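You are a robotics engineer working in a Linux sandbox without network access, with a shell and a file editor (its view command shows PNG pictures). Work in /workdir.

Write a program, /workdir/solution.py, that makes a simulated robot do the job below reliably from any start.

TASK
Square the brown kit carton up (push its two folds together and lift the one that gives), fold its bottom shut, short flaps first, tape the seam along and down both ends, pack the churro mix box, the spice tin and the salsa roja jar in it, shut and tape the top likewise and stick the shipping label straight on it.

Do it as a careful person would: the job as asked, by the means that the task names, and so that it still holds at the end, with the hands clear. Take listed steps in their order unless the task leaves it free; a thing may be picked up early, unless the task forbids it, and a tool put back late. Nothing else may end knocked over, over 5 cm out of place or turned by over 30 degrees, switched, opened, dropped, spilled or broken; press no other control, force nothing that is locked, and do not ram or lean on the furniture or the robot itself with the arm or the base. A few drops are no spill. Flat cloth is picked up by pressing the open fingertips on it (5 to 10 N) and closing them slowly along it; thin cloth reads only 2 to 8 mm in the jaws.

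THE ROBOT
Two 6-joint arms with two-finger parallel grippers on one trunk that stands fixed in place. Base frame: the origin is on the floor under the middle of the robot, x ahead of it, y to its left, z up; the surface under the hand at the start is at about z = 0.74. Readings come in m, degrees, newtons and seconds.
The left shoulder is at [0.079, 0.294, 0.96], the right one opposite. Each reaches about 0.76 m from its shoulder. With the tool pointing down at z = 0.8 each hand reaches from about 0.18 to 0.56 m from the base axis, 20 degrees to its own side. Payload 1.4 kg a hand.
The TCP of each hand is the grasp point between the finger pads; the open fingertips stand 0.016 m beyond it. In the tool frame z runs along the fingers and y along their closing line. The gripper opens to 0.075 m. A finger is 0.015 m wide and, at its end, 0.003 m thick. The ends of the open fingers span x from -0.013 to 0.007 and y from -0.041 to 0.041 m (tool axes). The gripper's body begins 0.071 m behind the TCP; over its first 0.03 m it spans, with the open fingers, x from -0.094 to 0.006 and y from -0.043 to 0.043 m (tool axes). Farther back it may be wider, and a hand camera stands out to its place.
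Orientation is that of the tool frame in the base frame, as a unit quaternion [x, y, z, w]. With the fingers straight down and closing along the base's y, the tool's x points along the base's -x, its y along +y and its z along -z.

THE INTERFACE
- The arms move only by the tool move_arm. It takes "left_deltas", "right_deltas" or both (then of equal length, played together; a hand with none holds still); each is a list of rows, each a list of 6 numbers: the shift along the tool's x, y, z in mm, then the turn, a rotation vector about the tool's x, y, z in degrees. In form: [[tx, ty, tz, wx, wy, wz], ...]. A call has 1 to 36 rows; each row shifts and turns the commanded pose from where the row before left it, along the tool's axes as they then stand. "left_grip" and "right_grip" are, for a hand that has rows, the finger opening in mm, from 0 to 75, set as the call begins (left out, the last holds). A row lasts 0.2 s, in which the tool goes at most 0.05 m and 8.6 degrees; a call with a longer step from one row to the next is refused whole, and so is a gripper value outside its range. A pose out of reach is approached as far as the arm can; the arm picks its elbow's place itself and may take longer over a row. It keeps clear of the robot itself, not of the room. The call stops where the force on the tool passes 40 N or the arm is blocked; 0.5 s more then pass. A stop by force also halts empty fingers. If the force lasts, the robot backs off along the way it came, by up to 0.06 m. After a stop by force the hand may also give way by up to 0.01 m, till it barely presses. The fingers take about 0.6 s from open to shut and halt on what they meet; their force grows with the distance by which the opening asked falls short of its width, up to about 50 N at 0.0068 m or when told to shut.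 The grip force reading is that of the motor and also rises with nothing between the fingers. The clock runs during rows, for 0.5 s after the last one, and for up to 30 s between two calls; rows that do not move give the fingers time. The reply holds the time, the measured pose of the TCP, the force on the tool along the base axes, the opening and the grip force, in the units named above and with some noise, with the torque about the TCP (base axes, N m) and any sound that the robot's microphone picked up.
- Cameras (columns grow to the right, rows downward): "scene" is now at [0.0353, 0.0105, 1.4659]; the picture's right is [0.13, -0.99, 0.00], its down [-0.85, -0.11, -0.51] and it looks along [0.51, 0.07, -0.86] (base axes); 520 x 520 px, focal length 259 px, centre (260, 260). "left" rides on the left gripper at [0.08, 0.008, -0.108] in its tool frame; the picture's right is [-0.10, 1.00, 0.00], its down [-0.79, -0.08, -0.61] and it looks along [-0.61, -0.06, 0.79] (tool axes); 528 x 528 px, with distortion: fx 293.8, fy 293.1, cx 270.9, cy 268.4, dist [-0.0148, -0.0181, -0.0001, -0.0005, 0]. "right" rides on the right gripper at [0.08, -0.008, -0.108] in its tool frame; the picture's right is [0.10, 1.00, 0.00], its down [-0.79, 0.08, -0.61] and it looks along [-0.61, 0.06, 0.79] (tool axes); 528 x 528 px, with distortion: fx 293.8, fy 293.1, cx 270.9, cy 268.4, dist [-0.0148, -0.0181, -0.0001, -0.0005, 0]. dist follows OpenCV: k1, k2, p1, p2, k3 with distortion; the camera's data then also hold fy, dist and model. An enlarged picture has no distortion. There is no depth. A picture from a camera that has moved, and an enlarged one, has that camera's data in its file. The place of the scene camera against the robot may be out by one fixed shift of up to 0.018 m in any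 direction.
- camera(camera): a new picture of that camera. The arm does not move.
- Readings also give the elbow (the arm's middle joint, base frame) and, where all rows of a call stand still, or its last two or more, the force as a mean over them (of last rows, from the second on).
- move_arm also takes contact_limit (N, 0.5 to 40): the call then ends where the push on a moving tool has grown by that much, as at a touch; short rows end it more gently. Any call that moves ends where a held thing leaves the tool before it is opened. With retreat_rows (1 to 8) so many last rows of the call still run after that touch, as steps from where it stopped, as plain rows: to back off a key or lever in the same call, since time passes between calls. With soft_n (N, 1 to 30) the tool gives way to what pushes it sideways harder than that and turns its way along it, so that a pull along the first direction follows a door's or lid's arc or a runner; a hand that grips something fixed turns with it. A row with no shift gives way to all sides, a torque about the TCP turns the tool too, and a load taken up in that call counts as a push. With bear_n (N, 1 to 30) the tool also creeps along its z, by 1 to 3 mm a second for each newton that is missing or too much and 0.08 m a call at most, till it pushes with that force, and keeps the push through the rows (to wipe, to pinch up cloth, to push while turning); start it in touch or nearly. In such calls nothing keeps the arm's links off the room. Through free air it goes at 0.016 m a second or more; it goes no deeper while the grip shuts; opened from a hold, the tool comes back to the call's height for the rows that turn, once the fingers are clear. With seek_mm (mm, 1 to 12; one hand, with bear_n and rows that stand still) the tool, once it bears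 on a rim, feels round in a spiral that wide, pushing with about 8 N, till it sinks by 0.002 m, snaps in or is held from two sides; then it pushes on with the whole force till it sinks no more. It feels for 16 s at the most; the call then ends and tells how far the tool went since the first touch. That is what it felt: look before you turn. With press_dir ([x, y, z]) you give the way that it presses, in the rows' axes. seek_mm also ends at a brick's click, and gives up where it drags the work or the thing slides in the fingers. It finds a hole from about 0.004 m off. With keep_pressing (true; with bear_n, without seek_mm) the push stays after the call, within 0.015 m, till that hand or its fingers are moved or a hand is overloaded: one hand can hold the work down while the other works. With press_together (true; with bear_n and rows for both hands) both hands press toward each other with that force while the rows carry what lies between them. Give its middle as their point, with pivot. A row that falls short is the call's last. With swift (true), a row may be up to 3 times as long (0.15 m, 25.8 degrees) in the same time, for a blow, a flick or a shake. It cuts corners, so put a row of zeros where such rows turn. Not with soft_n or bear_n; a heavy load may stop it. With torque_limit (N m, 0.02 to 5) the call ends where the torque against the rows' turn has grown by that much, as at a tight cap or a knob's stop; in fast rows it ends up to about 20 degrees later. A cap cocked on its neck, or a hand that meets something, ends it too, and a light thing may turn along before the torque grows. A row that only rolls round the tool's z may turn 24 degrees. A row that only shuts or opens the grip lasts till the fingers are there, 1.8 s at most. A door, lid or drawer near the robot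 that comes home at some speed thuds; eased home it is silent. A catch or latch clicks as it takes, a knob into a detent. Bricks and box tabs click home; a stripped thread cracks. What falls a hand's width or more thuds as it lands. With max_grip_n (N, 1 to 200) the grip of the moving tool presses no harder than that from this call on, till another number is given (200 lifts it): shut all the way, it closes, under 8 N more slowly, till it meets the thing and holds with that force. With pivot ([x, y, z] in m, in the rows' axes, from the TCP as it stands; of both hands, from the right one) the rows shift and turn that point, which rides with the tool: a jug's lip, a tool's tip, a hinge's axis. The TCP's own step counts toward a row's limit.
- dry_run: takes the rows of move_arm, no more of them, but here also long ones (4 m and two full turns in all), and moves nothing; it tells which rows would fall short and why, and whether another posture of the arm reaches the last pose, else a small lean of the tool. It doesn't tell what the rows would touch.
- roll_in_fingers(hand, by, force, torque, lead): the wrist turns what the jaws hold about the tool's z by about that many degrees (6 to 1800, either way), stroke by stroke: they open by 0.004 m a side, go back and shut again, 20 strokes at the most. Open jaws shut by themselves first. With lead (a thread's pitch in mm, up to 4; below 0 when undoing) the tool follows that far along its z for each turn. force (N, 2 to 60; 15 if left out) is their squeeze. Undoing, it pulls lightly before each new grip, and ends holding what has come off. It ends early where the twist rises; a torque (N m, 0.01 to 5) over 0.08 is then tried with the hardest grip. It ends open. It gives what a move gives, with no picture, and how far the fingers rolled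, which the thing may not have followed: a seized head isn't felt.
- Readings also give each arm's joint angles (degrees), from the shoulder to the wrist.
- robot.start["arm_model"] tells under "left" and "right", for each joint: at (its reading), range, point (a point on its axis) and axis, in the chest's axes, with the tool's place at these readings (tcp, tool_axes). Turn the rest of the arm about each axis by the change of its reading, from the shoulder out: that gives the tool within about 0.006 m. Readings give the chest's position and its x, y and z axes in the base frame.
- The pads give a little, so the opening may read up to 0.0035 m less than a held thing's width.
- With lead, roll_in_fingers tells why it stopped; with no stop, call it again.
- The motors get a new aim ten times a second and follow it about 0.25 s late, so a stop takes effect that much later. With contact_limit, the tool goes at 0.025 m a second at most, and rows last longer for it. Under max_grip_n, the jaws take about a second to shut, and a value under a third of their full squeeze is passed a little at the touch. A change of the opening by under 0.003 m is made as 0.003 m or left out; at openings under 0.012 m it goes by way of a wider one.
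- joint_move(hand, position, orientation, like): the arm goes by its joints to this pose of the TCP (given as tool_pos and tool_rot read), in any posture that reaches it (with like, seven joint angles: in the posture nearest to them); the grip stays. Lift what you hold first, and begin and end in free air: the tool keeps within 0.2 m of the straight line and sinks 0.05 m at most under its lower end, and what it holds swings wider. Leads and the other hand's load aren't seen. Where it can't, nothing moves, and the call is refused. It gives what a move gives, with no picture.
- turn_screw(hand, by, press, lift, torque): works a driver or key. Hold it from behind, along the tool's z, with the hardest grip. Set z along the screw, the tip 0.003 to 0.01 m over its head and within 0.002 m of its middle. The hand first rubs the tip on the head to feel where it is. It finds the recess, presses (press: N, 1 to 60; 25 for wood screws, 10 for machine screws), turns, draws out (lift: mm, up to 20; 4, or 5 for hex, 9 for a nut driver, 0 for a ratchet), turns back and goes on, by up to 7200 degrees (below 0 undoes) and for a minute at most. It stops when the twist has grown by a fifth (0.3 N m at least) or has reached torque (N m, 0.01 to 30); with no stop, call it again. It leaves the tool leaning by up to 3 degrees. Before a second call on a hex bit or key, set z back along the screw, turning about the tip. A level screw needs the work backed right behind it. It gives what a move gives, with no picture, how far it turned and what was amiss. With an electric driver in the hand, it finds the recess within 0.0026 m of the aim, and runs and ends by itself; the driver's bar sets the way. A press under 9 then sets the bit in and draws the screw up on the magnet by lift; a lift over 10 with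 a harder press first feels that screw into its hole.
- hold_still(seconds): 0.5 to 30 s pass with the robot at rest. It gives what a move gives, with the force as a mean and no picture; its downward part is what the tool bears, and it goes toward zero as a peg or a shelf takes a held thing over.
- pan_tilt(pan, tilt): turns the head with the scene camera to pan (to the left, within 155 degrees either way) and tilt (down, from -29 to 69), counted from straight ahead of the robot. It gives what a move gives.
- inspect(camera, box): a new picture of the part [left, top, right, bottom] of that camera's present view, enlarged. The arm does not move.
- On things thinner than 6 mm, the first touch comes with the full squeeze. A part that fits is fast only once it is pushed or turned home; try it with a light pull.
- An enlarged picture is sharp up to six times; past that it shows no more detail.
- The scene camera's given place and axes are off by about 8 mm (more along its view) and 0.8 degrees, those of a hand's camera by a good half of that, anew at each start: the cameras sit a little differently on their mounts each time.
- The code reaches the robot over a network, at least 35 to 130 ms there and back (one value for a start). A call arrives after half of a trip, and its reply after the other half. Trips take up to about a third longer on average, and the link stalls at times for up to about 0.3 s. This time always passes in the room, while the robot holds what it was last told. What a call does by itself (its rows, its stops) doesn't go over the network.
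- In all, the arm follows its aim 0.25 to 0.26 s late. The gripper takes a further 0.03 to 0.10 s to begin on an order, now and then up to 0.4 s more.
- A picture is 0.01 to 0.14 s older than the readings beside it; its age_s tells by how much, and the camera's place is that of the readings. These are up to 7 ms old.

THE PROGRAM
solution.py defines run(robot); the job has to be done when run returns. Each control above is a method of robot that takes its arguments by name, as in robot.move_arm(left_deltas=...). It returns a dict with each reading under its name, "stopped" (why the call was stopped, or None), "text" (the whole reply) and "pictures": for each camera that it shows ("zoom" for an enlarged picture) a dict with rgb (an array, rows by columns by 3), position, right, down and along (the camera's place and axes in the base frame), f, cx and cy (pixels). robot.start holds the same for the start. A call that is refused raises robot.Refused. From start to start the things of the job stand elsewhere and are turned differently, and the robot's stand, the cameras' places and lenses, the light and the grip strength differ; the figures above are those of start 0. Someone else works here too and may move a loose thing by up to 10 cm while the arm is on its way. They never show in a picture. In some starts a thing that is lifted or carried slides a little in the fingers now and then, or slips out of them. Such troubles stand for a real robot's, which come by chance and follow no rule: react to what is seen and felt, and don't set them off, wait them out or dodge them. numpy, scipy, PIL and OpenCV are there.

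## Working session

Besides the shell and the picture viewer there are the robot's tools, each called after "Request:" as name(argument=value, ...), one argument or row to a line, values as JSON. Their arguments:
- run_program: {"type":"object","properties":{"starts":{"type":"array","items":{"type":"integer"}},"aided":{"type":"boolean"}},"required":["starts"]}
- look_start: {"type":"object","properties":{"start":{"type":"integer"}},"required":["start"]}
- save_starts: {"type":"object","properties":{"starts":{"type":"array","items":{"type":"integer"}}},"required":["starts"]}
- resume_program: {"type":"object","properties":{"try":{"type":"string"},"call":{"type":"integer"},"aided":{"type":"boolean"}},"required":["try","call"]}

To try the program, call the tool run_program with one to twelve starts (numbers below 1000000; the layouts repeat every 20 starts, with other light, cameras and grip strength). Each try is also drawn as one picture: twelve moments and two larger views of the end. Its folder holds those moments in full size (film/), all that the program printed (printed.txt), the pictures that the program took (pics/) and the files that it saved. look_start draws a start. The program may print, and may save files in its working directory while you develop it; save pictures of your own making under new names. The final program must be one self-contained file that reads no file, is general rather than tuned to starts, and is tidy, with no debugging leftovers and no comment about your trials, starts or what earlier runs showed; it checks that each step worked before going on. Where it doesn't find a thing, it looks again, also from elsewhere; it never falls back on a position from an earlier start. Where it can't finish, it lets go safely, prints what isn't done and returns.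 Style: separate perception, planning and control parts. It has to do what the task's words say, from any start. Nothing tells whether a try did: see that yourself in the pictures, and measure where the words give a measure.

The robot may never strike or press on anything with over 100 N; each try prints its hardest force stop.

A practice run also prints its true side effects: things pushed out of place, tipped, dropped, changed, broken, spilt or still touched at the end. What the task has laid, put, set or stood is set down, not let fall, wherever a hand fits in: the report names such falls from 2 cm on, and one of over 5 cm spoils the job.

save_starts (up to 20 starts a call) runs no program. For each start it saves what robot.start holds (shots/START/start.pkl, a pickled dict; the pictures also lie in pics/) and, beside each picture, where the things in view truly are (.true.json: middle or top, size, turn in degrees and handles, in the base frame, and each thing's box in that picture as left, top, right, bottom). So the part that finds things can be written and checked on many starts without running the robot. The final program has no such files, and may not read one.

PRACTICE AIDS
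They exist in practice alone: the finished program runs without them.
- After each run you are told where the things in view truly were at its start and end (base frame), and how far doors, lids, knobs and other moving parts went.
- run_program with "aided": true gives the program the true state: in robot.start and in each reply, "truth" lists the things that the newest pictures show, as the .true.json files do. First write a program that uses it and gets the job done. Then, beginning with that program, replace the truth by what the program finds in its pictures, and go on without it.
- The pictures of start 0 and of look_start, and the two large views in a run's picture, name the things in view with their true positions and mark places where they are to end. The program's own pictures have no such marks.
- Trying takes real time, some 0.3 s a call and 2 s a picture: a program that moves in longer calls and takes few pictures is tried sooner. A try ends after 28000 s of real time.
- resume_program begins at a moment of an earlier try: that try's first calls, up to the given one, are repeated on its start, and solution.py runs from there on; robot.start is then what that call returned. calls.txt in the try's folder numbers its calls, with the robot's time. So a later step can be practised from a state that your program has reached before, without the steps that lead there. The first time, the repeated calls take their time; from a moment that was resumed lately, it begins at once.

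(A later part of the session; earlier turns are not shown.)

```bash
cd /workdir && cat src/00_geometry.py src/10_arm.py src/20_things.py
```

```text
"""Sets up, packs, tapes and labels the kit carton with two arms.

Lengths are in metres, angles in degrees, poses are 4 x 4 matrices in the base frame.
"""
import heapq
import itertools

import cv2
import numpy as np
from scipy.optimize import least_squares
from scipy.spatial.transform import Rotation

# ======================================================================================
# Geometry
# ======================================================================================

X, Y, Z = np.eye(3)
CORNERS = np.array(list(itertools.product((-1., 1.), repeat=3)))


class Failure(Exception):
    """A step could not be planned or did not work."""


def unit(v):
    v = np.asarray(v, float)
    return v / np.linalg.norm(v, axis=-1, keepdims=True)


def cos(angle):
    return np.cos(np.radians(angle))


def sin(angle):
    return np.sin(np.radians(angle))


def wrap(angle, period=360):
    return (angle + period / 2) % period - period / 2


def heading(angle):
    return np.array([cos(angle), sin(angle), 0.])


def azimuth(v):
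    return np.degrees(np.arctan2(v[1], v[0]))


def turn(vector):
    """Rotation matrix of a rotation vector."""
    return cv2.Rodrigues(np.radians(np.asarray(vector, float)))[0]


def rot(axis, angle):
    return turn(unit(axis) * angle)


def rotation_vector(R):
    return np.degrees(Rotation.from_matrix(R).as_rotvec())


def frame(z, x):
    """Axes with the given z, and x as near to the given one as can be."""
    z = unit(z)
    x = unit(x - z * (x @ z))
    return np.c_[x, np.cross(z, x), z]


def pose(p, R=np.eye(3)):
    T = np.eye(4)
    T[:3, :3], T[:3, 3] = R, p
    return T


def planar(x, y, yaw, z):
    return pose([x, y, z], rot(Z, yaw))


def inv(T):
    return pose(-T[:3, :3].T @ T[:3, 3], T[:3, :3].T)


def apply(T, points):
    return np.asarray(points, float) @ T[:3, :3].T + T[:3, 3]


def shifted(T, d):
    return pose(T[:3, 3] + d, T[:3, :3])


def backed(T, distance):
    """A tool pose drawn back along its fingers."""
    return shifted(T, -distance * T[:3, 2])


def about(point, axis, angle):
    R = rot(axis, angle)
    return pose(point - R @ point, R)


def placed(R, local, point):
    """The pose with axes R that has its own point `local` at `point`."""
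    return pose(point - R @ local, R)


def between(A, B, t):
    R = A[:3, :3] @ turn(t * rotation_vector(A[:3, :3].T @ B[:3, :3]))
    return pose(A[:3, 3] * (1 - t) + B[:3, 3] * t, R)


def gap(A, B):
    """Distance and angle between two poses."""
    return np.linalg.norm(A[:3, 3] - B[:3, 3]), np.linalg.norm(rotation_vector(A[:3, :3].T @ B[:3, :3]))


def apply_all(poses, point):
    return poses[..., :3, :3] @ point + poses[..., :3, 3]


# ======================================================================================
# The arms: kinematics and shape
# ======================================================================================

HANDS = LEFT, RIGHT = "left", "right"
SIDE = {LEFT: 1, RIGHT: -1}
OTHER = {LEFT: RIGHT, RIGHT: LEFT}
LIMITS = np.array([[-148, 173], [-88, 118], [2, 175], [-88, 88], [2, 178], [-118, 118.]])
STIFFNESS = np.array([80, 80, 80, 10, 10, 10.])  # of the joints, N m / rad
UPPER_ARM, FOREARM, FOREARM_RISE, WRIST, HAND, HAND_OFFSET = .264, .245, .06, .074, .1663, .044
OPEN = .075


def chain(hand, q):
    """Tool pose, joint places and joint axes for joint angles of shape (..., 6)."""
    s = SIDE[hand]
    q1, q2, q3, q4, q5, q6 = np.moveaxis(np.radians(q), -1, 0)[..., None]
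    out = np.cos(q1) * X - s * np.sin(q1) * Y
    across = np.cos(q1) * Y + s * np.sin(q1) * X
    base = np.array([.06, .3 * s, .96]) + 0 * out
    shoulder = base + .02 * out
    elbow = shoulder + UPPER_ARM * (np.sin(q2) * out + np.cos(q2) * Z)
    c, d = np.sin(q2 + q3), -np.cos(q2 + q3)
    cuff = elbow + FOREARM * (c * out - d * Z) + FOREARM_RISE * (d * out + c * Z)
    c, d = np.sin(q2 + q3 + q4), -np.cos(q2 + q3 + q4)
    ahead, under = c * out - d * Z, -d * out - c * Z
    wrist = cuff + WRIST * ahead
    z = ahead * np.sin(q5) - s * across * np.cos(q5)
    x = under * np.cos(q6) - s * np.cross(z, under) * np.sin(q6)
    T = np.zeros(out.shape[:-1] + (4, 4))
    T[..., :3, :] = np.stack([x, np.cross(z, x), z, wrist + HAND * z + HAND_OFFSET * x], -1)
    T[..., 3, 3] = 1
    places = np.stack([base, shoulder, elbow, cuff, wrist, wrist], -2)
    axes = np.stack([-s * Z + 0 * out, across, across, across, -s * under, -s * z], -2)
    return T, places, axes


def forward(hand, q):
    return chain(hand, q)[0]


def inverse(hand, T):
    """Joint angles for tool poses (..., 4, 4) and their margin to the limits (negative: out of reach)."""
    s = SIDE[hand]
    T = np.asarray(T)
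    x, z = T[..., :3, 0], T[..., :3, 2]
    w = T[..., :3, 3] - HAND * z - HAND_OFFSET * x - [.06, .3 * s, .96]
    out = unit(w * [1, 1, 0])
    across = np.cross(Z, out)
    pitch = np.arctan2(-z[..., 2], (z * out).sum(-1))
    pitch = np.where(pitch < -1.75, pitch + 2 * np.pi, pitch)
    r = (w * out).sum(-1) - .02 - WRIST * np.cos(pitch)
    h = w[..., 2] + WRIST * np.sin(pitch)
    a, b, d = UPPER_ARM, np.hypot(FOREARM, FOREARM_RISE), np.hypot(r, h)
    bend = np.arccos(np.clip((d * d - a * a - b * b) / (2 * a * b), -1, 1))
    q2 = np.arctan2(r, h) - np.arctan2(b * np.sin(bend), a + b * np.cos(bend))
    q3 = bend + np.arctan2(FOREARM_RISE, FOREARM)
    under = -np.sin(pitch)[..., None] * out - np.cos(pitch)[..., None] * Z
    q = np.degrees(np.stack([
        -s * np.arctan2(out[..., 1], out[..., 0]), q2, q3, pitch - q2 - q3 + np.pi / 2,
        np.pi / 2 + s * np.arcsin(np.clip((z * across).sum(-1), -1, 1)),
        -s * np.arctan2((x * np.cross(z, under)).sum(-1), (x * under).sum(-1))], -1))
    margin = np.minimum(q - LIMITS[:, 0], LIMITS[:, 1] - q).min(-1)
    return q, np.minimum(margin, np.degrees(bend) - 12 - 1000 * np.maximum(d - a - b, 0))


def jacobian(hand, q, local):
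    """How a point of the tool moves with the joints (3 x 6, per radian)."""
    T, places, axes = chain(hand, q)
    return np.cross(axes, apply(T, local) - places).T


def give(hand, q, local, force):
    """The angles by which the soft joints yield when a point of the tool exerts a force."""
    return np.degrees(jacobian(hand, q, local).T @ force / STIFFNESS)


def compliance(hand, q, local):
    """How far a point of the tool gives way to a force (3 x 3, m / N)."""
    J = jacobian(hand, q, local)
    return J / STIFFNESS @ J.T


def fingertip(width=0., finger=0):
    """The end of one finger (1 or -1), or the middle between both (0), in the tool frame."""
    return np.array([-.002, finger * (width / 2 + .0015), .016])


def finger_edges(width):
    """Points along the edges of both fingers, in the tool frame."""
    return np.array([(x, f * (width / 2 + y), .016 - back) for back in np.arange(0, .066, .002) for f in (-1, 1)
                     for x in (.005, -.008 - 1.3 * back) for y in (0, .003 + .3 * back)])


def hand_balls(width):
    """The hand as balls (x, y, z, radius) in the tool frame."""
    slices = [(.013, .003, (.002, -.005)), (.002, .005, (0, -.01, -.021)),
              (-.012, .007, (-.002, -.014, -.026, -.037)), (-.028, .0105, (-.005, -.022, -.039, -.055)),
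              (-.048, .015, (-.01, -.033, -.056, -.079))]
    balls = [(x, f * (width / 2 + r - .001), z, r) for z, r, xs in slices for x in xs for f in (-1, 1)]
    balls += [(x, y, -.085, .021) for x in (-.075, -.044, -.013) for y in (-.024, .024)]
    balls += [(-.044, 0, z, .035) for z in (-.12, -.145, -.17)]
    return np.array(balls + [(.08, 0, -.115, .022), (.04, 0, -.12, .016)])


def arm_balls(hand, q, tool_balls):
    """Middles (..., n, 3) and radii (n) of the balls of an arm and of what rides on its tool."""
    T, places, axes = chain(hand, q)
    riding = np.einsum("...ij,nj->...ni", T[..., :3, :3], tool_balls[:, :3]) + T[..., None, :3, 3]
    links = [(1, t) for t in (0, .25, .5, .75)] + [(2, t) for t in (0, .2, .4, .6, .8)] + [(3, 0), (3, .5)]
    fixed = np.stack([places[..., k, :] * (1 - t) + places[..., k + 1, :] * t for k, t in links], -2)
    motor = np.stack([places[..., 4, :] + SIDE[hand] * out * axes[..., 4, :] for out in (.04, .072)], -2)
    return np.concatenate([riding, fixed, motor], -2), np.r_[tool_balls[:, 3], [.05] * 9, .042, .04, .038, .038]


# ======================================================================================
# The things of the job
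# ======================================================================================

TABLE = .74

# Carton frame: origin in the middle, x along the seam, y toward the top flaps, z toward the back wall.
LENGTH, BREADTH, BOARD, FLAP = .22, .15, .0037, .075
LONG_HINGE, SHORT_HINGE = .0507, .047
END = LENGTH / 2 + BOARD
FLANK = BREADTH / 2 + BOARD
LID = LONG_HINGE + BOARD
WALLS = "front", "right", "back", "left"


def carton_panels(corner=90., folds=None):
    """Outer faces (n, 4, 3) of the four walls, then the flaps; folds maps (end, wall) to a flap's angle."""
    slant = BREADTH / 2 * np.array([cos(corner), 0, sin(corner)])
    posts = [-LENGTH / 2 * X - slant, LENGTH / 2 * X - slant, LENGTH / 2 * X + slant, -LENGTH / 2 * X + slant]
    walls, flaps = [], []
    for k, wall in enumerate(WALLS):
        along = unit(posts[(k + 1) % 4] - posts[k])
        out = np.cross(Y, along)
        a, b = posts[k], posts[(k + 1) % 4]
        hinge = (SHORT_HINGE if k % 2 else LONG_HINGE) * Y
        walls.append(np.array([a - hinge, b - hinge, b + hinge, a + hinge]) + BOARD * out)
        a, b = a + .0035 * along, b - .0035 * along
        for end in (-1, 1):
            angle = (folds or {}).get((end, wall), 0)
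            reach = FLAP * (end * Y * cos(angle) - out * sin(angle))
            face = BOARD * (out * cos(angle) + end * Y * sin(angle))
            flaps.append(np.array([a, b, b + reach, a + reach]) + end * hinge + face)
    return np.array(walls + flaps)


FLAT = 2.  # the corner angle of the carton as it is delivered
LYING, ON_FLAPS, ON_BOTTOM = "lying", "on its open flaps", "on its shut bottom"
SHORT, LONG = ("left", "right"), ("front", "back")


class Carton:
    """The carton on the table. Lying, its place is that of its front wall; standing, end 1 is whichever is up."""

    def __init__(self, place, stance=LYING, corner=90., short=0., long=0.):
        self.place, self.stance, self.corner = np.array(place, float), stance, corner
        self.short, self.long = np.broadcast_to(short, 2), np.broadcast_to(long, 2)
        self.ground = planar(*place, TABLE)  # x along the seam, to the robot's right
        if stance == LYING:
            self.T = self.ground @ pose(BOARD * Z + BREADTH / 2 * np.array([cos(corner), 0, sin(corner)]))
        else:
            self.T = self.ground @ pose((LID if stance == ON_BOTTOM else LONG_HINGE + FLAP) * Z, rot(X, 90))
        self.lid = planar(*place, self.T[2, 3] + LONG_HINGE)

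    def but(self, **changes):
        state = dict(place=self.place, stance=self.stance, corner=self.corner, short=self.short, long=self.long)
        return Carton(**{**state, **changes})

    def faces(self):
        folds = {(1, wall): angle for wall, angle in zip(SHORT + LONG, (*self.short, *self.long))}
        folds.update({(-1, wall): 90 * (self.stance == ON_BOTTOM) for wall in WALLS})
        return apply(self.T, carton_panels(self.corner, folds))


def block(size, middle=(0, 0, 0)):
    """The faces of a box."""
    faces = [(0, 1, 3, 2), (4, 5, 7, 6), (0, 1, 5, 4), (2, 3, 7, 6), (0, 2, 6, 4), (1, 3, 7, 5)]
    return (CORNERS * size / 2 + middle)[np.array(faces)]


def drum(radius, height, middle=(0, 0, 0), sides=16):
    """An upright cylinder made of rectangles."""
    rim = np.array([radius * heading(360 * k / sides) for k in range(sides)]) + middle
    a, b, up = rim, np.roll(rim, -1, 0), height / 2 * Z
    lid = np.stack([a, b, np.roll(a, sides // 2, 0), np.roll(b, sides // 2, 0)], 1)[:sides // 2] + up
    return np.concatenate([np.stack([a - up, b - up, b + up, a + up], 1), lid])


BOX, TIN, JAR, GUN, LABEL, LEAFLET = "churro mix box", "spice tin", "salsa roja jar", "tape gun", "label", "leaflet"
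GOODS = {BOX: np.array([.105, .052, .038]), TIN: np.array([.08, .05, .032]), JAR: np.array([.054, .054, .041])}

# Gun frame: origin in the middle of the handle, x toward the roller, y toward the roll's side.
ROLLER, ROLLER_RADIUS = np.array([.235, -.035, 0]), .012
ROLL, ROLL_RADIUS = np.array([.132, .026, 0]), .055

# Label frame: y along the long side; the end at -y overhangs the feeder.
LABEL_SIZE = np.array([.076, .114, 0])
FEEDER_SIZE, FEEDER_MIDDLE = np.array([.12, .118, .075]), np.array([0, .026, -.0375])

LEAFLET_SIZE, LEAFLET_LEAN = (.42, .3), 15

# What each thing looks like (faces in its own frame), and the height of that frame when it rests.
SHAPES = {
    BOX: (block(GOODS[BOX] - .0015), TABLE + .019),
    TIN: (block(GOODS[TIN] - [.002, .002, .005]), TABLE + .016),
    JAR: (drum(.0265, .037, .001 * Z), TABLE + .0205),
    GUN: (np.concatenate([block(np.array([.128, .021, .03]), .007 * X), drum(ROLL_RADIUS, .046, ROLL)]), TABLE + .029),
    LABEL: (block(LABEL_SIZE)[4:5], TABLE + .075),
}


def resting(name, x, y, yaw):
    return planar(x, y, yaw, SHAPES[name][1])


def place_of(T):
    return np.array([T[0, 3], T[1, 3], azimuth(T[:3, 0])])


def gripped_width(name):
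    return (.022 if name == GUN else GOODS[name][1]) - .001
```

```bash
cd /workdir && cat src/54_carton.py src/80_job.py
```

```text
# ======================================================================================
# Planning: strokes on the carton
# ======================================================================================

SKID = .007  # so far open, the right hand's lower finger rides on the table and the upper one meets the fold
FOLD_TIPS = {LEFT: fingertip(0, -1), RIGHT: fingertip(SKID, 1)}
SQUEEZE = 7.


def poses_of(aims):
    return np.array([aim.T for aim in aims])


def fold_aim(carton, hand, style, along, up, force=(0, 0), lean=45):
    """A fingertip at a place in the carton's cross-section."""
    tilt, skew = style
    R = rot(Z, skew) @ rot(X, tilt) @ frame(SIDE[hand] * sin(lean) * X - cos(lean) * Z, -Y)
    return Aim(carton.ground @ placed(R, FOLD_TIPS[hand], np.array([along, 0, up])),
               carton.ground[:3, :3] @ [force[0], 0, force[1]], FOLD_TIPS[hand])


def raising(carton, styles, corner, push, slack=0.):
    """Both hands on the two folds at this corner angle, pushed toward each other."""
    fold = np.array([LENGTH / 2, BOARD]) + (BREADTH + slack) * np.array([cos(corner), sin(corner)])
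    force = push * unit(fold + [LENGTH / 2, 0])
    lean = np.interp(corner, [50, 100], [45, 62])
    return {LEFT: fold_aim(carton, LEFT, styles[LEFT], -LENGTH / 2 - slack, .002, (force[0], -3), lean),
            RIGHT: fold_aim(carton, RIGHT, styles[RIGHT], *fold, -force)}


def skidding(carton, styles, off, up, push=0., press=0.):
    """Both hands beside the folds of the flat carton."""
    return {LEFT: fold_aim(carton, LEFT, styles[LEFT], -LENGTH / 2 - off, .002 + up, (push, -press)),
            RIGHT: fold_aim(carton, RIGHT, styles[RIGHT], LENGTH / 2 + BREADTH + off, .007 + up, (-push, -press))}


def squaring_strokes(carton, styles):
    steps = [skidding(carton, styles, .02, up) for up in (.04, 0)] + [raising(carton, styles, c, 0) for c in (30, 70, 100, 135)]
    return {hand: poses_of([step[hand] for step in steps]) for hand in HANDS}


def plan_squaring(carton, table, solids):
    """Where to square the carton, and each hand's tilt and skew."""
    styles = {LEFT: [(tilt, skew) for tilt in (0, 10, 20) for skew in (-15, 0, 15)], RIGHT: [(0, skew) for skew in (-25, -12, 0)]}
    origin = carton.but(place=(0, 0, 0))
    strokes = {hand: np.array([squaring_strokes(origin, dict.fromkeys(HANDS, style))[hand] for style in styles[hand]])
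               for hand in HANDS}
    dislikes = {hand: np.abs(np.array(styles[hand]) - [10 * (hand == LEFT), 0]).sum(1) / 100 for hand in HANDS}
    outline, best = surface_points(origin.faces()), (-9, None, None)
    for place in [carton.place, *itertools.product(np.arange(.34, .51, .03), np.arange(-.14, .05, .03), (-100, -90, -80))]:
        T = planar(*place, 0)
        if min(apply(T, [[-.14, 0, 0], [.29, 0, 0]])[:, 0]) < table[0] + .045 or clearance(apply(T, outline), .012, solids[1:]) < 0:
            continue
        scores = {hand: graded(merit(hand, T @ strokes[hand], hand_balls(0), solids, .005), dislikes[hand]) for hand in HANDS}
        shift = np.linalg.norm((place - carton.place) * [1, 1, .002])
        score = sum(s.max() for s in scores.values()) - 1.5 * shift - .1 * (shift > 0)
        if score > best[0]:
            best = score, carton.but(place=place), {hand: styles[hand][scores[hand].argmax()] for hand in HANDS}
    if best[0] < -3:
        raise Failure("there is no place to square the carton")
    return best[1:]


def sliding_path(start, goal):
    return np.array([planar(*place, TABLE) for place in np.linspace(start.place, goal.place, 4)])


def plan_sliding(start, goal, solids):
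    """The right hand's open fingertips pressed on the flat carton, along its way."""
    styles = list(itertools.product((.03, .075, .12), (-.035, 0), range(0, 360, 30), (-30, -15, 0, 15)))
    grips = np.array([placed(frame(-Z, heading(yaw)) @ rot(Y, lean), fingertip(), np.array([x, y, .012])) for x, y, yaw, lean in styles])
    strokes = sliding_path(start, goal) @ grips[:, None]
    dislikes = np.abs(np.array(styles) - [.075, 0, 0, 0]) @ [3, 3, 0, .01]
    return pick(strokes, merit(RIGHT, strokes, hand_balls(OPEN), solids, .012), dislikes)


def attitudes(directions, rolls=range(0, 360, 30)):
    return np.array([frame(z, Z + .01 * Y) @ rot(Z, roll) for z in directions for roll in rolls])


def cone(axis, angles):
    """Directions at these angles from an axis."""
    axes = frame(axis, np.array([.3, .5, .8]))
    return [axes @ (sin(a) * heading(b) + cos(a) * Z) for a in angles for b in np.arange(0, 360, min(360, 15 / (sin(a) + .01)))]


def touching(hand, strokes, boards, solids, width=0.):
    """The merit of strokes (n, steps, 4, 4) in which only the tips may touch each step's boards."""
    balls = hand_balls(width)
    merits = merit(hand, strokes, balls, solids, .012)
    away = np.linalg.norm(balls[:, None, :3] - [fingertip(width, finger) for finger in (-1, 1)], axis=-1).min(1)
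    body = np.c_[balls[:, :3], balls[:, 3] + np.minimum(.08 * away - .002, .004)][away > .012]
    for k, step in enumerate(boards):
        keep = merits > 0
        middles, radii = arm_balls(hand, inverse(hand, strokes[keep, k])[0], body)
        merits[keep] = np.minimum(merits[keep], .6 + clearance(middles, radii, step) / .008)
    return merits


def at_tips(axes, points, tip=fingertip()):
    """Tool poses (n, steps, 4, 4) with axes (n, steps or 1, 3, 3) that have the tip at the points (steps, 3)."""
    axes = np.broadcast_to(axes, (len(axes), len(points), 3, 3))
    poses = np.broadcast_to(np.eye(4), axes.shape[:2] + (4, 4)).copy()
    poses[..., :3, :3], poses[..., :3, 3] = axes, points - axes @ tip
    return poses


def graded(merits, dislikes):
    return np.where(merits > 0, merits - dislikes, -9)


def pick(strokes, merits, dislikes):
    scores = graded(merits, dislikes)
    return strokes[scores.argmax()], scores.max()


def beside(hand, strokes, scores, balls, other):
    """The best of the strokes that keep clear of the other arm's balls, and its score."""
    usable = np.argsort(-scores)[:24]
    room = apart(arm_balls(hand, inverse(hand, strokes[usable])[0], balls), other).min(-1)
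    return pick(strokes[usable], np.minimum(room / .015, 1) * (scores[usable] > -9), 1 - scores[usable])


def pick_pair(strokes, scores, balls):
    """The best stroke of each hand among those in which the two arms keep apart."""
    best = {hand: [k for k in np.argsort(-scores[hand])[:16] if scores[hand][k] > -9] for hand in HANDS}
    if not all(best.values()):
        return None, -9
    (left, radii), right = (arm_balls(hand, inverse(hand, strokes[hand][best[hand]])[0], balls[hand]) for hand in HANDS)
    room = np.array([apart((middles, radii), right).min(-1) for middles in left])
    joint = graded(np.minimum(room / .015, 1), 1 - (scores[LEFT][best[LEFT], None] + scores[RIGHT][best[RIGHT]]) / 2)
    chosen = np.unravel_index(joint.argmax(), joint.shape)
    return {hand: strokes[hand][best[hand][k]] for hand, k in zip(HANDS, chosen)}, joint.max()


TURNING_GAP = .06


def turning_path(start, goal, angle):
    """Poses of the carton as it is lifted, rolled about its length and set down."""
    path = [start.T]
    height = TABLE + .165 if angle else start.T[2, 3] + .025
    for t in np.linspace(0, 1, 2 + max(1, abs(angle) // 30)):
        place = start.place + (goal.place - start.place) * t
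        middle = start.T[:3, 3] + (goal.T[:3, 3] - start.T[:3, 3]) * t
        R = rot(Z, place[2] - start.place[2]) @ start.T[:3, :3] @ rot(X, angle * t)
        path.append(pose([*middle[:2], height], R))
    return np.array(path + [pose(goal.T[:3, 3], path[-1][:3, :3])])


def plan_turning(path, solids, loose=False):
    """The left hand's two fingertips turn the carton and keep a loose one square; the right hand's one is its pivot."""
    ends = {hand: apply_all(path, -SIDE[hand] * END * X) for hand in HANDS}
    styles = np.array([(skew, roll) for skew in (-45, -30, -15, 0, 15, 30) for roll in range(0, 360, 15)
                       if abs(sin(roll)) > .7 or not loose])
    grips = np.array([rot(X, roll) @ frame(X, Z) @ rot(Y, skew) for skew, roll in styles])
    left = at_tips(path[:, :3, :3] @ grips[:, None], ends[LEFT])
    yaws = np.array([rot(Z, azimuth(T[:3, 0])) for T in path])
    axes = attitudes(cone(-X, (15, 30, 45, 58)))
    right = at_tips(yaws @ axes[:, None], ends[RIGHT])
    boards = [[solid(T, [2 * END, .25, 2 * FLANK])] for T in path]
    dislikes = np.abs(styles[:, 0]) / 200 + loose * (1 - np.abs(sin(styles[:, 1])))
    found = {LEFT: pick(left, touching(LEFT, left, boards, solids, TURNING_GAP), dislikes),
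             RIGHT: pick(right, touching(RIGHT, right, boards, solids), .6 * (1 + axes[:, 0, 2]))}
    return {hand: poses for hand, (poses, _) in found.items()}, min(score for _, score in found.values())


def on_flap(carton, wall, angle, radius, along=0.):
    """A point on the outside of an upper flap that is folded in by the angle, and the way to push it."""
    out = {"left": -X, "right": X, "front": Y, "back": -Y}[wall]
    hinge = out * LENGTH / 2 + (SHORT_HINGE - LONG_HINGE) * Z if wall in SHORT else out * BREADTH / 2
    normal = out * cos(angle) + Z * sin(angle)
    point = hinge + radius * (Z * cos(angle) - out * sin(angle)) + BOARD * normal + along * (Y if wall in SHORT else X)
    return apply(carton.lid, point), -carton.lid[:3, :3] @ normal


def against_flap(carton, wall, steps, axes, along=0., width=0.):
    """Strokes (n, steps, 4, 4) whose fingers just touch a flap at each angle and radius, the ways to push,
    and how far the tips stay off the flap."""
    points, pushes = map(np.array, zip(*(on_flap(carton, wall, angle, radius, along) for angle, radius in steps)))
    radial = np.array([on_flap(carton, wall, angle, radius + 1, along)[0] for angle, radius in steps]) - points
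    strokes = at_tips(axes[:, None], points)
    edges = np.einsum("nij,pj->npi", axes, finger_edges(width) - fingertip())
    off = np.where(edges @ radial.T < FLAP - np.array(steps)[:, 1], edges @ pushes.T, 0).max(1)
    strokes[..., :3, 3] -= off[..., None] * pushes
    return strokes, pushes, off


FOLDING_GAP, FLAP_RADIUS = .05, .058
BACKING = [(-35, .033), (2, .033)]  # so near its crease, a flap holds the carton against a push from the other side


def folding(*angles):
    return [(angle, FLAP_RADIUS) for angle in angles]


def plan_short_flaps(carton, deepest, solids):
    """Each hand backs and folds its short flap with both fingers, which keeps the carton square."""
    steps = BACKING + folding(-20, 0, 20, 40, 55, 85, 112, deepest)
    strokes, scores, pushes = {}, {}, {}
    boards = [sheets(carton.but(short=max(angle, 0)).faces()) for angle, _ in steps]
    styles = np.array(list(itertools.product(range(10, 50, 8), (-1, 1), (-15, 0, 15), (-8, 0, 8))))
    for hand in HANDS:
        axes = np.array([carton.lid[:3, :3] @ rot(Z, yaw) @ rot(X, roll) @ rot(Y, -SIDE[hand] * lean) @ frame(-Z, side * X)
                         for lean, side, yaw, roll in styles])
        strokes[hand], pushes[hand], off = against_flap(carton, hand, steps, axes, 0, FOLDING_GAP)
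        merits = touching(hand, strokes[hand], boards, solids, FOLDING_GAP)
        scores[hand] = graded(merits, np.abs(styles - [30, 0, 0, 0]) @ [.005, 0, .02, .02] + 20 * off[:, 1])
    poses, score = pick_pair(strokes, scores, dict.fromkeys(HANDS, hand_balls(FOLDING_GAP)))
    return poses, pushes, score


FAR_FLAP = folding(-20, 0, 18, 38, 62, 90)

# The near long flap: its angle, and the left hand's roll about the seam and its opening.
NEAR_FLAP = np.array([(-20, 22, .06), (0, 22, .06), (18, 22, .06), (36, 18, .06), (55, 12, .06), (72, 5, .05), (90, 0, .036)])
HOLD_ALONG = -.055


def plan_long_flaps(carton, solids):
    """The right fingertip shuts the far flap, backed by the left hand; that then shuts the near one and stands on both."""
    R = carton.lid[:3, :3]

    def boards(far, near):
        return sheets(carton.but(short=90, long=np.maximum([far, near], 0)).faces())

    wanted = R @ unit([-.6, -.1, -1])
    axes = attitudes(cone(wanted, (0, 12, 24, 36)), range(0, 360, 20))
    right, far_pushes, off = against_flap(carton, "front", FAR_FLAP, axes, -.005)
    right_scores = graded(touching(RIGHT, right, [boards(angle, 0) for angle, _ in FAR_FLAP], solids),
                          1 - axes[:, :, 2] @ wanted + 30 * off[:, 2:].max(1))

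    styles = np.array(list(itertools.product(range(10, 90, 10), (-1, 1), (0, 15, 30), (-8, 0, 8))))
    axes = np.array([R @ rot(Z, yaw) @ rot(Y, -tilt) @ rot(X, lean) @ frame(-Z, side * Y) for lean, side, tilt, yaw in styles])
    backs, _, off = against_flap(carton, "back", BACKING, axes, -.005, FOLDING_GAP)
    back_scores = graded(touching(LEFT, backs, [boards(0, 0)] * 2, solids, FOLDING_GAP),
                         np.abs(styles - [30, 0, 0, 0]) @ [.002, 0, .005, .03] + 40 * off[:, 1])

    points, near_pushes = map(np.array, zip(*(on_flap(carton, "back", angle, FLAP_RADIUS, HOLD_ALONG) for angle in NEAR_FLAP[:, 0])))
    styles = np.array(list(itertools.product((10, 20, 30, 40), (-1, 1), (-10, 0, 10, 20))))
    holds = np.array([[placed(R @ rot(X, roll) @ rot(Z, yaw) @ rot(Y, -lean) @ frame(-Z, side * X), fingertip(width, side), point)
                       for (_, roll, width), point in zip(NEAR_FLAP, points)] for lean, side, yaw in styles])
    hold_scores = graded(touching(LEFT, holds, [boards(90, angle) for angle in NEAR_FLAP[:4, 0]], solids, NEAR_FLAP[0, 2]),
                         np.abs(styles - [30, -1, 0]) @ [.01, .1, .005])

    best, balls = (-9, None), {LEFT: hand_balls(NEAR_FLAP[0, 2]), RIGHT: hand_balls(0)}
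    for k in np.argsort(-right_scores)[:8]:
        if right_scores[k] > -9:
            middles, radii = arm_balls(RIGHT, inverse(RIGHT, right[k])[0], balls[RIGHT])
            back, back_score = beside(LEFT, backs, back_scores, balls[LEFT], (middles.reshape(-1, 3), np.tile(radii, len(middles))))
            hold, hold_score = beside(LEFT, holds, hold_scores, balls[LEFT], (middles[-1], radii))
            score = min(right_scores[k], back_score, hold_score)
            if score > best[0]:
                best = score, ((right[k], far_pushes), back, (hold, near_pushes))
    return best[::-1]


def gun_pose(roller, way, elevation):
    """The upright gun with its roller at a point; at elevation 0 the handle leads along the way."""
    u = -(way * cos(elevation) + Z * sin(elevation))
    v = Z * cos(elevation) - way * sin(elevation)
    return placed(np.c_[u, v, np.cross(u, v)], ROLLER, roller)


def on_seam(carton, along, elevation, off=0.):
    """The gun with its roller on the tape's way, counted from the middle toward the left end, and the way to press."""
    bend = np.pi / 2 * ROLLER_RADIUS
    past = abs(along) - END
    angle = 90 * np.clip(past / bend, 0, 1)
    normal = -np.sign(along) * sin(angle) * X + cos(angle) * Z
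    touch = np.array([-np.clip(along, -END, END), 0, BOARD - max(past - bend, 0)])
    roller = apply(carton.lid, touch + (ROLLER_RADIUS + off) * normal)
    return gun_pose(roller, -carton.lid[:3, 0], elevation), -carton.lid[:3, :3] @ normal


# ======================================================================================
# Control: the steps of the job
# ======================================================================================

def in_step(steps):
    """From a list of aims for both hands to a list for each hand."""
    return {hand: [step[hand] for step in steps] for hand in HANDS}


class Job(Bench):
    def fixtures(self):
        return self.room.without("carton", GUN, *GOODS)

    def clear(self, swept, names):
        """Moves things out of the swept part of the table."""
        for name in names:
            balls, start = thing_balls(name, self.poses[name]), self.poses[name]
            if swept.distance(balls[:, :3], balls[:, 3]) < .004:
                goals = free_places(name, start[:2, 3], self.table, self.room.without(name, "table"), swept, .35)
                costs = np.array([np.dot(gap(goal, start), [2, 1 / 300]) - 4 * goal[1, 3] * (name != GUN) for goal in goals])
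                best = np.argsort(costs)[:500]
                self.carry(name, goals[best], costs[best])

    def stage_gun(self, grasp, swept):
        """Lays the gun clear of the swept part, so that it can be taken with the grasp for taping."""
        start, solids = self.poses[GUN], self.room.without(GUN)
        balls = thing_balls(GUN, start)
        if handling(RIGHT, start[None], grasp[None], solids)[0, 0] < .3 or swept.distance(balls[:, :3], balls[:, 3]) < .004:
            goals = free_places(GUN, start[:2, 3], self.table, solids[1:], swept, .3)
            goals = goals[handling(RIGHT, goals, grasp[None], solids)[:, 0] > .5]
            self.carry(GUN, goals, np.array([np.dot(gap(goal, start), [2, 1 / 200]) for goal in goals]), [RIGHT])

    def slide_flat(self, goal):
        """Draws the flat carton to the goal under the right hand's fingertips."""
        rig = self.rig
        for _ in range(3):
            if np.linalg.norm((self.carton.place - goal.place) * [1, 1, .002]) < .018:
                return
            self.make_way(RIGHT)
            poses, score = plan_sliding(self.carton, goal, self.room.without("carton"))
            if score <= -9:
                raise Failure("the flat carton is out of reach")
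            force = 6 * (.4 * unit(poses[-1][:3, 3] - poses[0][:3, 3]) - Z)
            rig.travel({RIGHT: shifted(poses[0], .03 * Z)}, {RIGHT: OPEN})
            rig.stroke({RIGHT: [poses[0], Aim(poses[0], -6 * Z), *(Aim(T, force) for T in poses[1:]),
                                poses[-1], shifted(poses[-1], .03 * Z)]}, speed=.08)
            rig.travel({RIGHT: shifted(rest_pose(RIGHT), .1 * Y)})
            self.note_carton(goal)
            self.see_carton((.08, .08, 30))

    def square(self, styles):
        """Pushes the folds together, lifts the right one and bends the corners past square until they stay so."""
        rig, carton = self.rig, self.carton
        rig.travel({hand: aim.T for hand, aim in skidding(carton, styles, .02, .04).items()}, {LEFT: 0, RIGHT: SKID})
        rig.stroke(in_step([skidding(carton, styles, .02, 0, 0, 3)]), speed=.08)
        steps = [skidding(carton, styles, 0, 0, push, 3) for push in (0, 5, 8, 13)]
        for step, up, push in zip(steps[2:], (.04, .05), (8, 13)):
            step[RIGHT] = fold_aim(carton, RIGHT, styles[RIGHT], .257, up, (-push, 0))
        rig.stroke(in_step(steps), speed=.04)
        rig.stroke(in_step([raising(carton, styles, 35, 13), raising(carton, styles, 50, 9)]), speed=.06)
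        if np.linalg.norm(np.subtract(*(apply(rig.tool(hand), FOLD_TIPS[hand]) for hand in HANDS))) > .348:
            raise Failure("the carton did not open")
        rig.stroke(in_step([raising(carton, styles, *step) for step in ((70, 5), (90, 3), (112, 3), (130, 3))]), speed=.08)
        rig.pause(5)
        steps = [raising(carton, styles, corner, 0, .018) for corner in (115, 95, 70)]
        rig.stroke(in_step(steps), speed=.15)
        self.note_carton(Carton(carton.place))
        self.see_carton(corner=8)
        rig.stroke({hand: [backed(aim.T, .04)] for hand, aim in steps[-1].items()})

    def turn(self, goal, angle):
        """Takes the carton by its ends, rolls it about its length and sets it down at the goal."""
        rig, path = self.rig, turning_path(self.carton, goal, angle)
        poses, score = plan_turning(path, self.room.without("carton"), goal.stance == ON_FLAPS)
        if score <= -9:
            raise Failure("no way to turn the carton")

        def aims(k, off=0., squeeze=0.):
            return {hand: Aim(shifted(poses[hand][k], -SIDE[hand] * off * path[k][:3, 0]), SIDE[hand] * squeeze * path[k][:3, 0])
                    for hand in HANDS}

        rig.travel({hand: aim.T for hand, aim in aims(0, .025).items()}, {LEFT: TURNING_GAP, RIGHT: 0})
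        rig.stroke(in_step([aims(0), aims(0, 0, SQUEEZE)]), speed=.05)
        rig.stroke(in_step([aims(k, 0, SQUEEZE) for k in range(1, len(path))]), speed=.1)
        rig.stroke(in_step([aims(-1), aims(-1, .03)]), speed=.06)
        self.note_carton(goal)
        self.see_carton((.03, .03, 12), corner=4)

    def fold(self, hand, poses, pushes, force, backing, widths=None, finger=0):
        """Folds a flap from its first touch on with the force that it takes; `backing` aims the other hand against that."""
        rig, before = self.rig, [(poses[0], 0., pushes[0], 0)]
        for k in range(1, len(poses)):
            steps = before + [(poses[k], force, pushes[k], k)]
            rig.stroke({hand: [Aim(T, f * (push - .15 * Z), fingertip(widths[n], finger) if finger else fingertip()) for T, f, push, n in steps],
                        OTHER[hand]: [backing(-f * push * [1, 1, 0]) for _, f, push, _ in steps]},
                       speed=.1, openings={hand: widths[k]} if finger else None)
            force, before = np.clip(force + .8 * rig.lacking(hand, pushes[k]), 3, 12), []
        return force

    def fold_short_flaps(self, deepest, seconds):
        """Creases the short flaps one after the other, then bends both past level until they stay level."""
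        rig = self.rig
        poses, pushes, score = plan_short_flaps(self.carton, deepest, self.room.without("carton"))
        if score <= -9:
            raise Failure("no way to fold the short flaps")
        rig.travel({LEFT: poses[LEFT][0], RIGHT: poses[RIGHT][2]}, dict.fromkeys(HANDS, FOLDING_GAP))
        forces = {RIGHT: self.fold(RIGHT, poses[RIGHT][3:7], pushes[RIGHT][3:7], 4.5, lambda level: Aim(poses[LEFT][1], level))}

        def holding(level):
            return Aim(poses[RIGHT][6], level + max(.9 * forces[RIGHT] - level @ pushes[RIGHT][6], 0) / pushes[RIGHT][6][2] * Z)

        rig.stroke({LEFT: [poses[LEFT][1], poses[LEFT][2]], RIGHT: [holding(0 * Z)]})
        forces[LEFT] = self.fold(LEFT, poses[LEFT][3:7], pushes[LEFT][3:7], forces[RIGHT], holding)
        force = np.mean(list(forces.values()))
        for k in (7, 8, 9, 9):
            rig.stroke({hand: [Aim(poses[hand][k], force * pushes[hand][k])] for hand in HANDS}, speed=.1)
            force = np.clip(force + .8 * np.mean([rig.lacking(hand, pushes[hand][k]) for hand in HANDS]), 2, 8)
        rig.pause(seconds)
        rig.stroke({hand: [*poses[hand][[8, 7, 6, 4]], shifted(poses[hand][4], .04 * Z)] for hand in HANDS}, speed=.15)
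        self.note_carton(self.carton.but(short=90))

    def shut_long_flaps(self):
        """Folds the far long flap, then the near one; the left hand stays on both of them."""
        rig = self.rig
        plan, score = plan_long_flaps(self.carton, self.room.without("carton"))
        if score <= -9:
            raise Failure("no way to fold the long flaps")
        (far, far_pushes), back, (near, near_pushes) = plan
        rig.travel({LEFT: back[0], RIGHT: far[0]}, {LEFT: FOLDING_GAP, RIGHT: 0})
        force = self.fold(RIGHT, far[1:], far_pushes[1:], 6.5, lambda level: Aim(back[1], level))
        rig.stroke({LEFT: [back[0]], RIGHT: [Aim(far[-1], -14 * Z)]})
        self.note_carton(self.carton.but(long=(90, 0)))
        rig.travel({LEFT: near[0]}, {LEFT: NEAR_FLAP[0, 2]})
        finger = np.sign(near[0][:3, 1] @ -near_pushes[0])
        self.fold(LEFT, near[1:], near_pushes[1:], force, lambda level: Aim(far[-1], .75 * level - 14 * Z), NEAR_FLAP[1:, 2], finger)
        rig.stroke({LEFT: [Aim(near[-1], -17 * Z)], RIGHT: [backed(far[-1], .05)]}, speed=.1)
        self.note_carton(self.carton.but(long=90))
```

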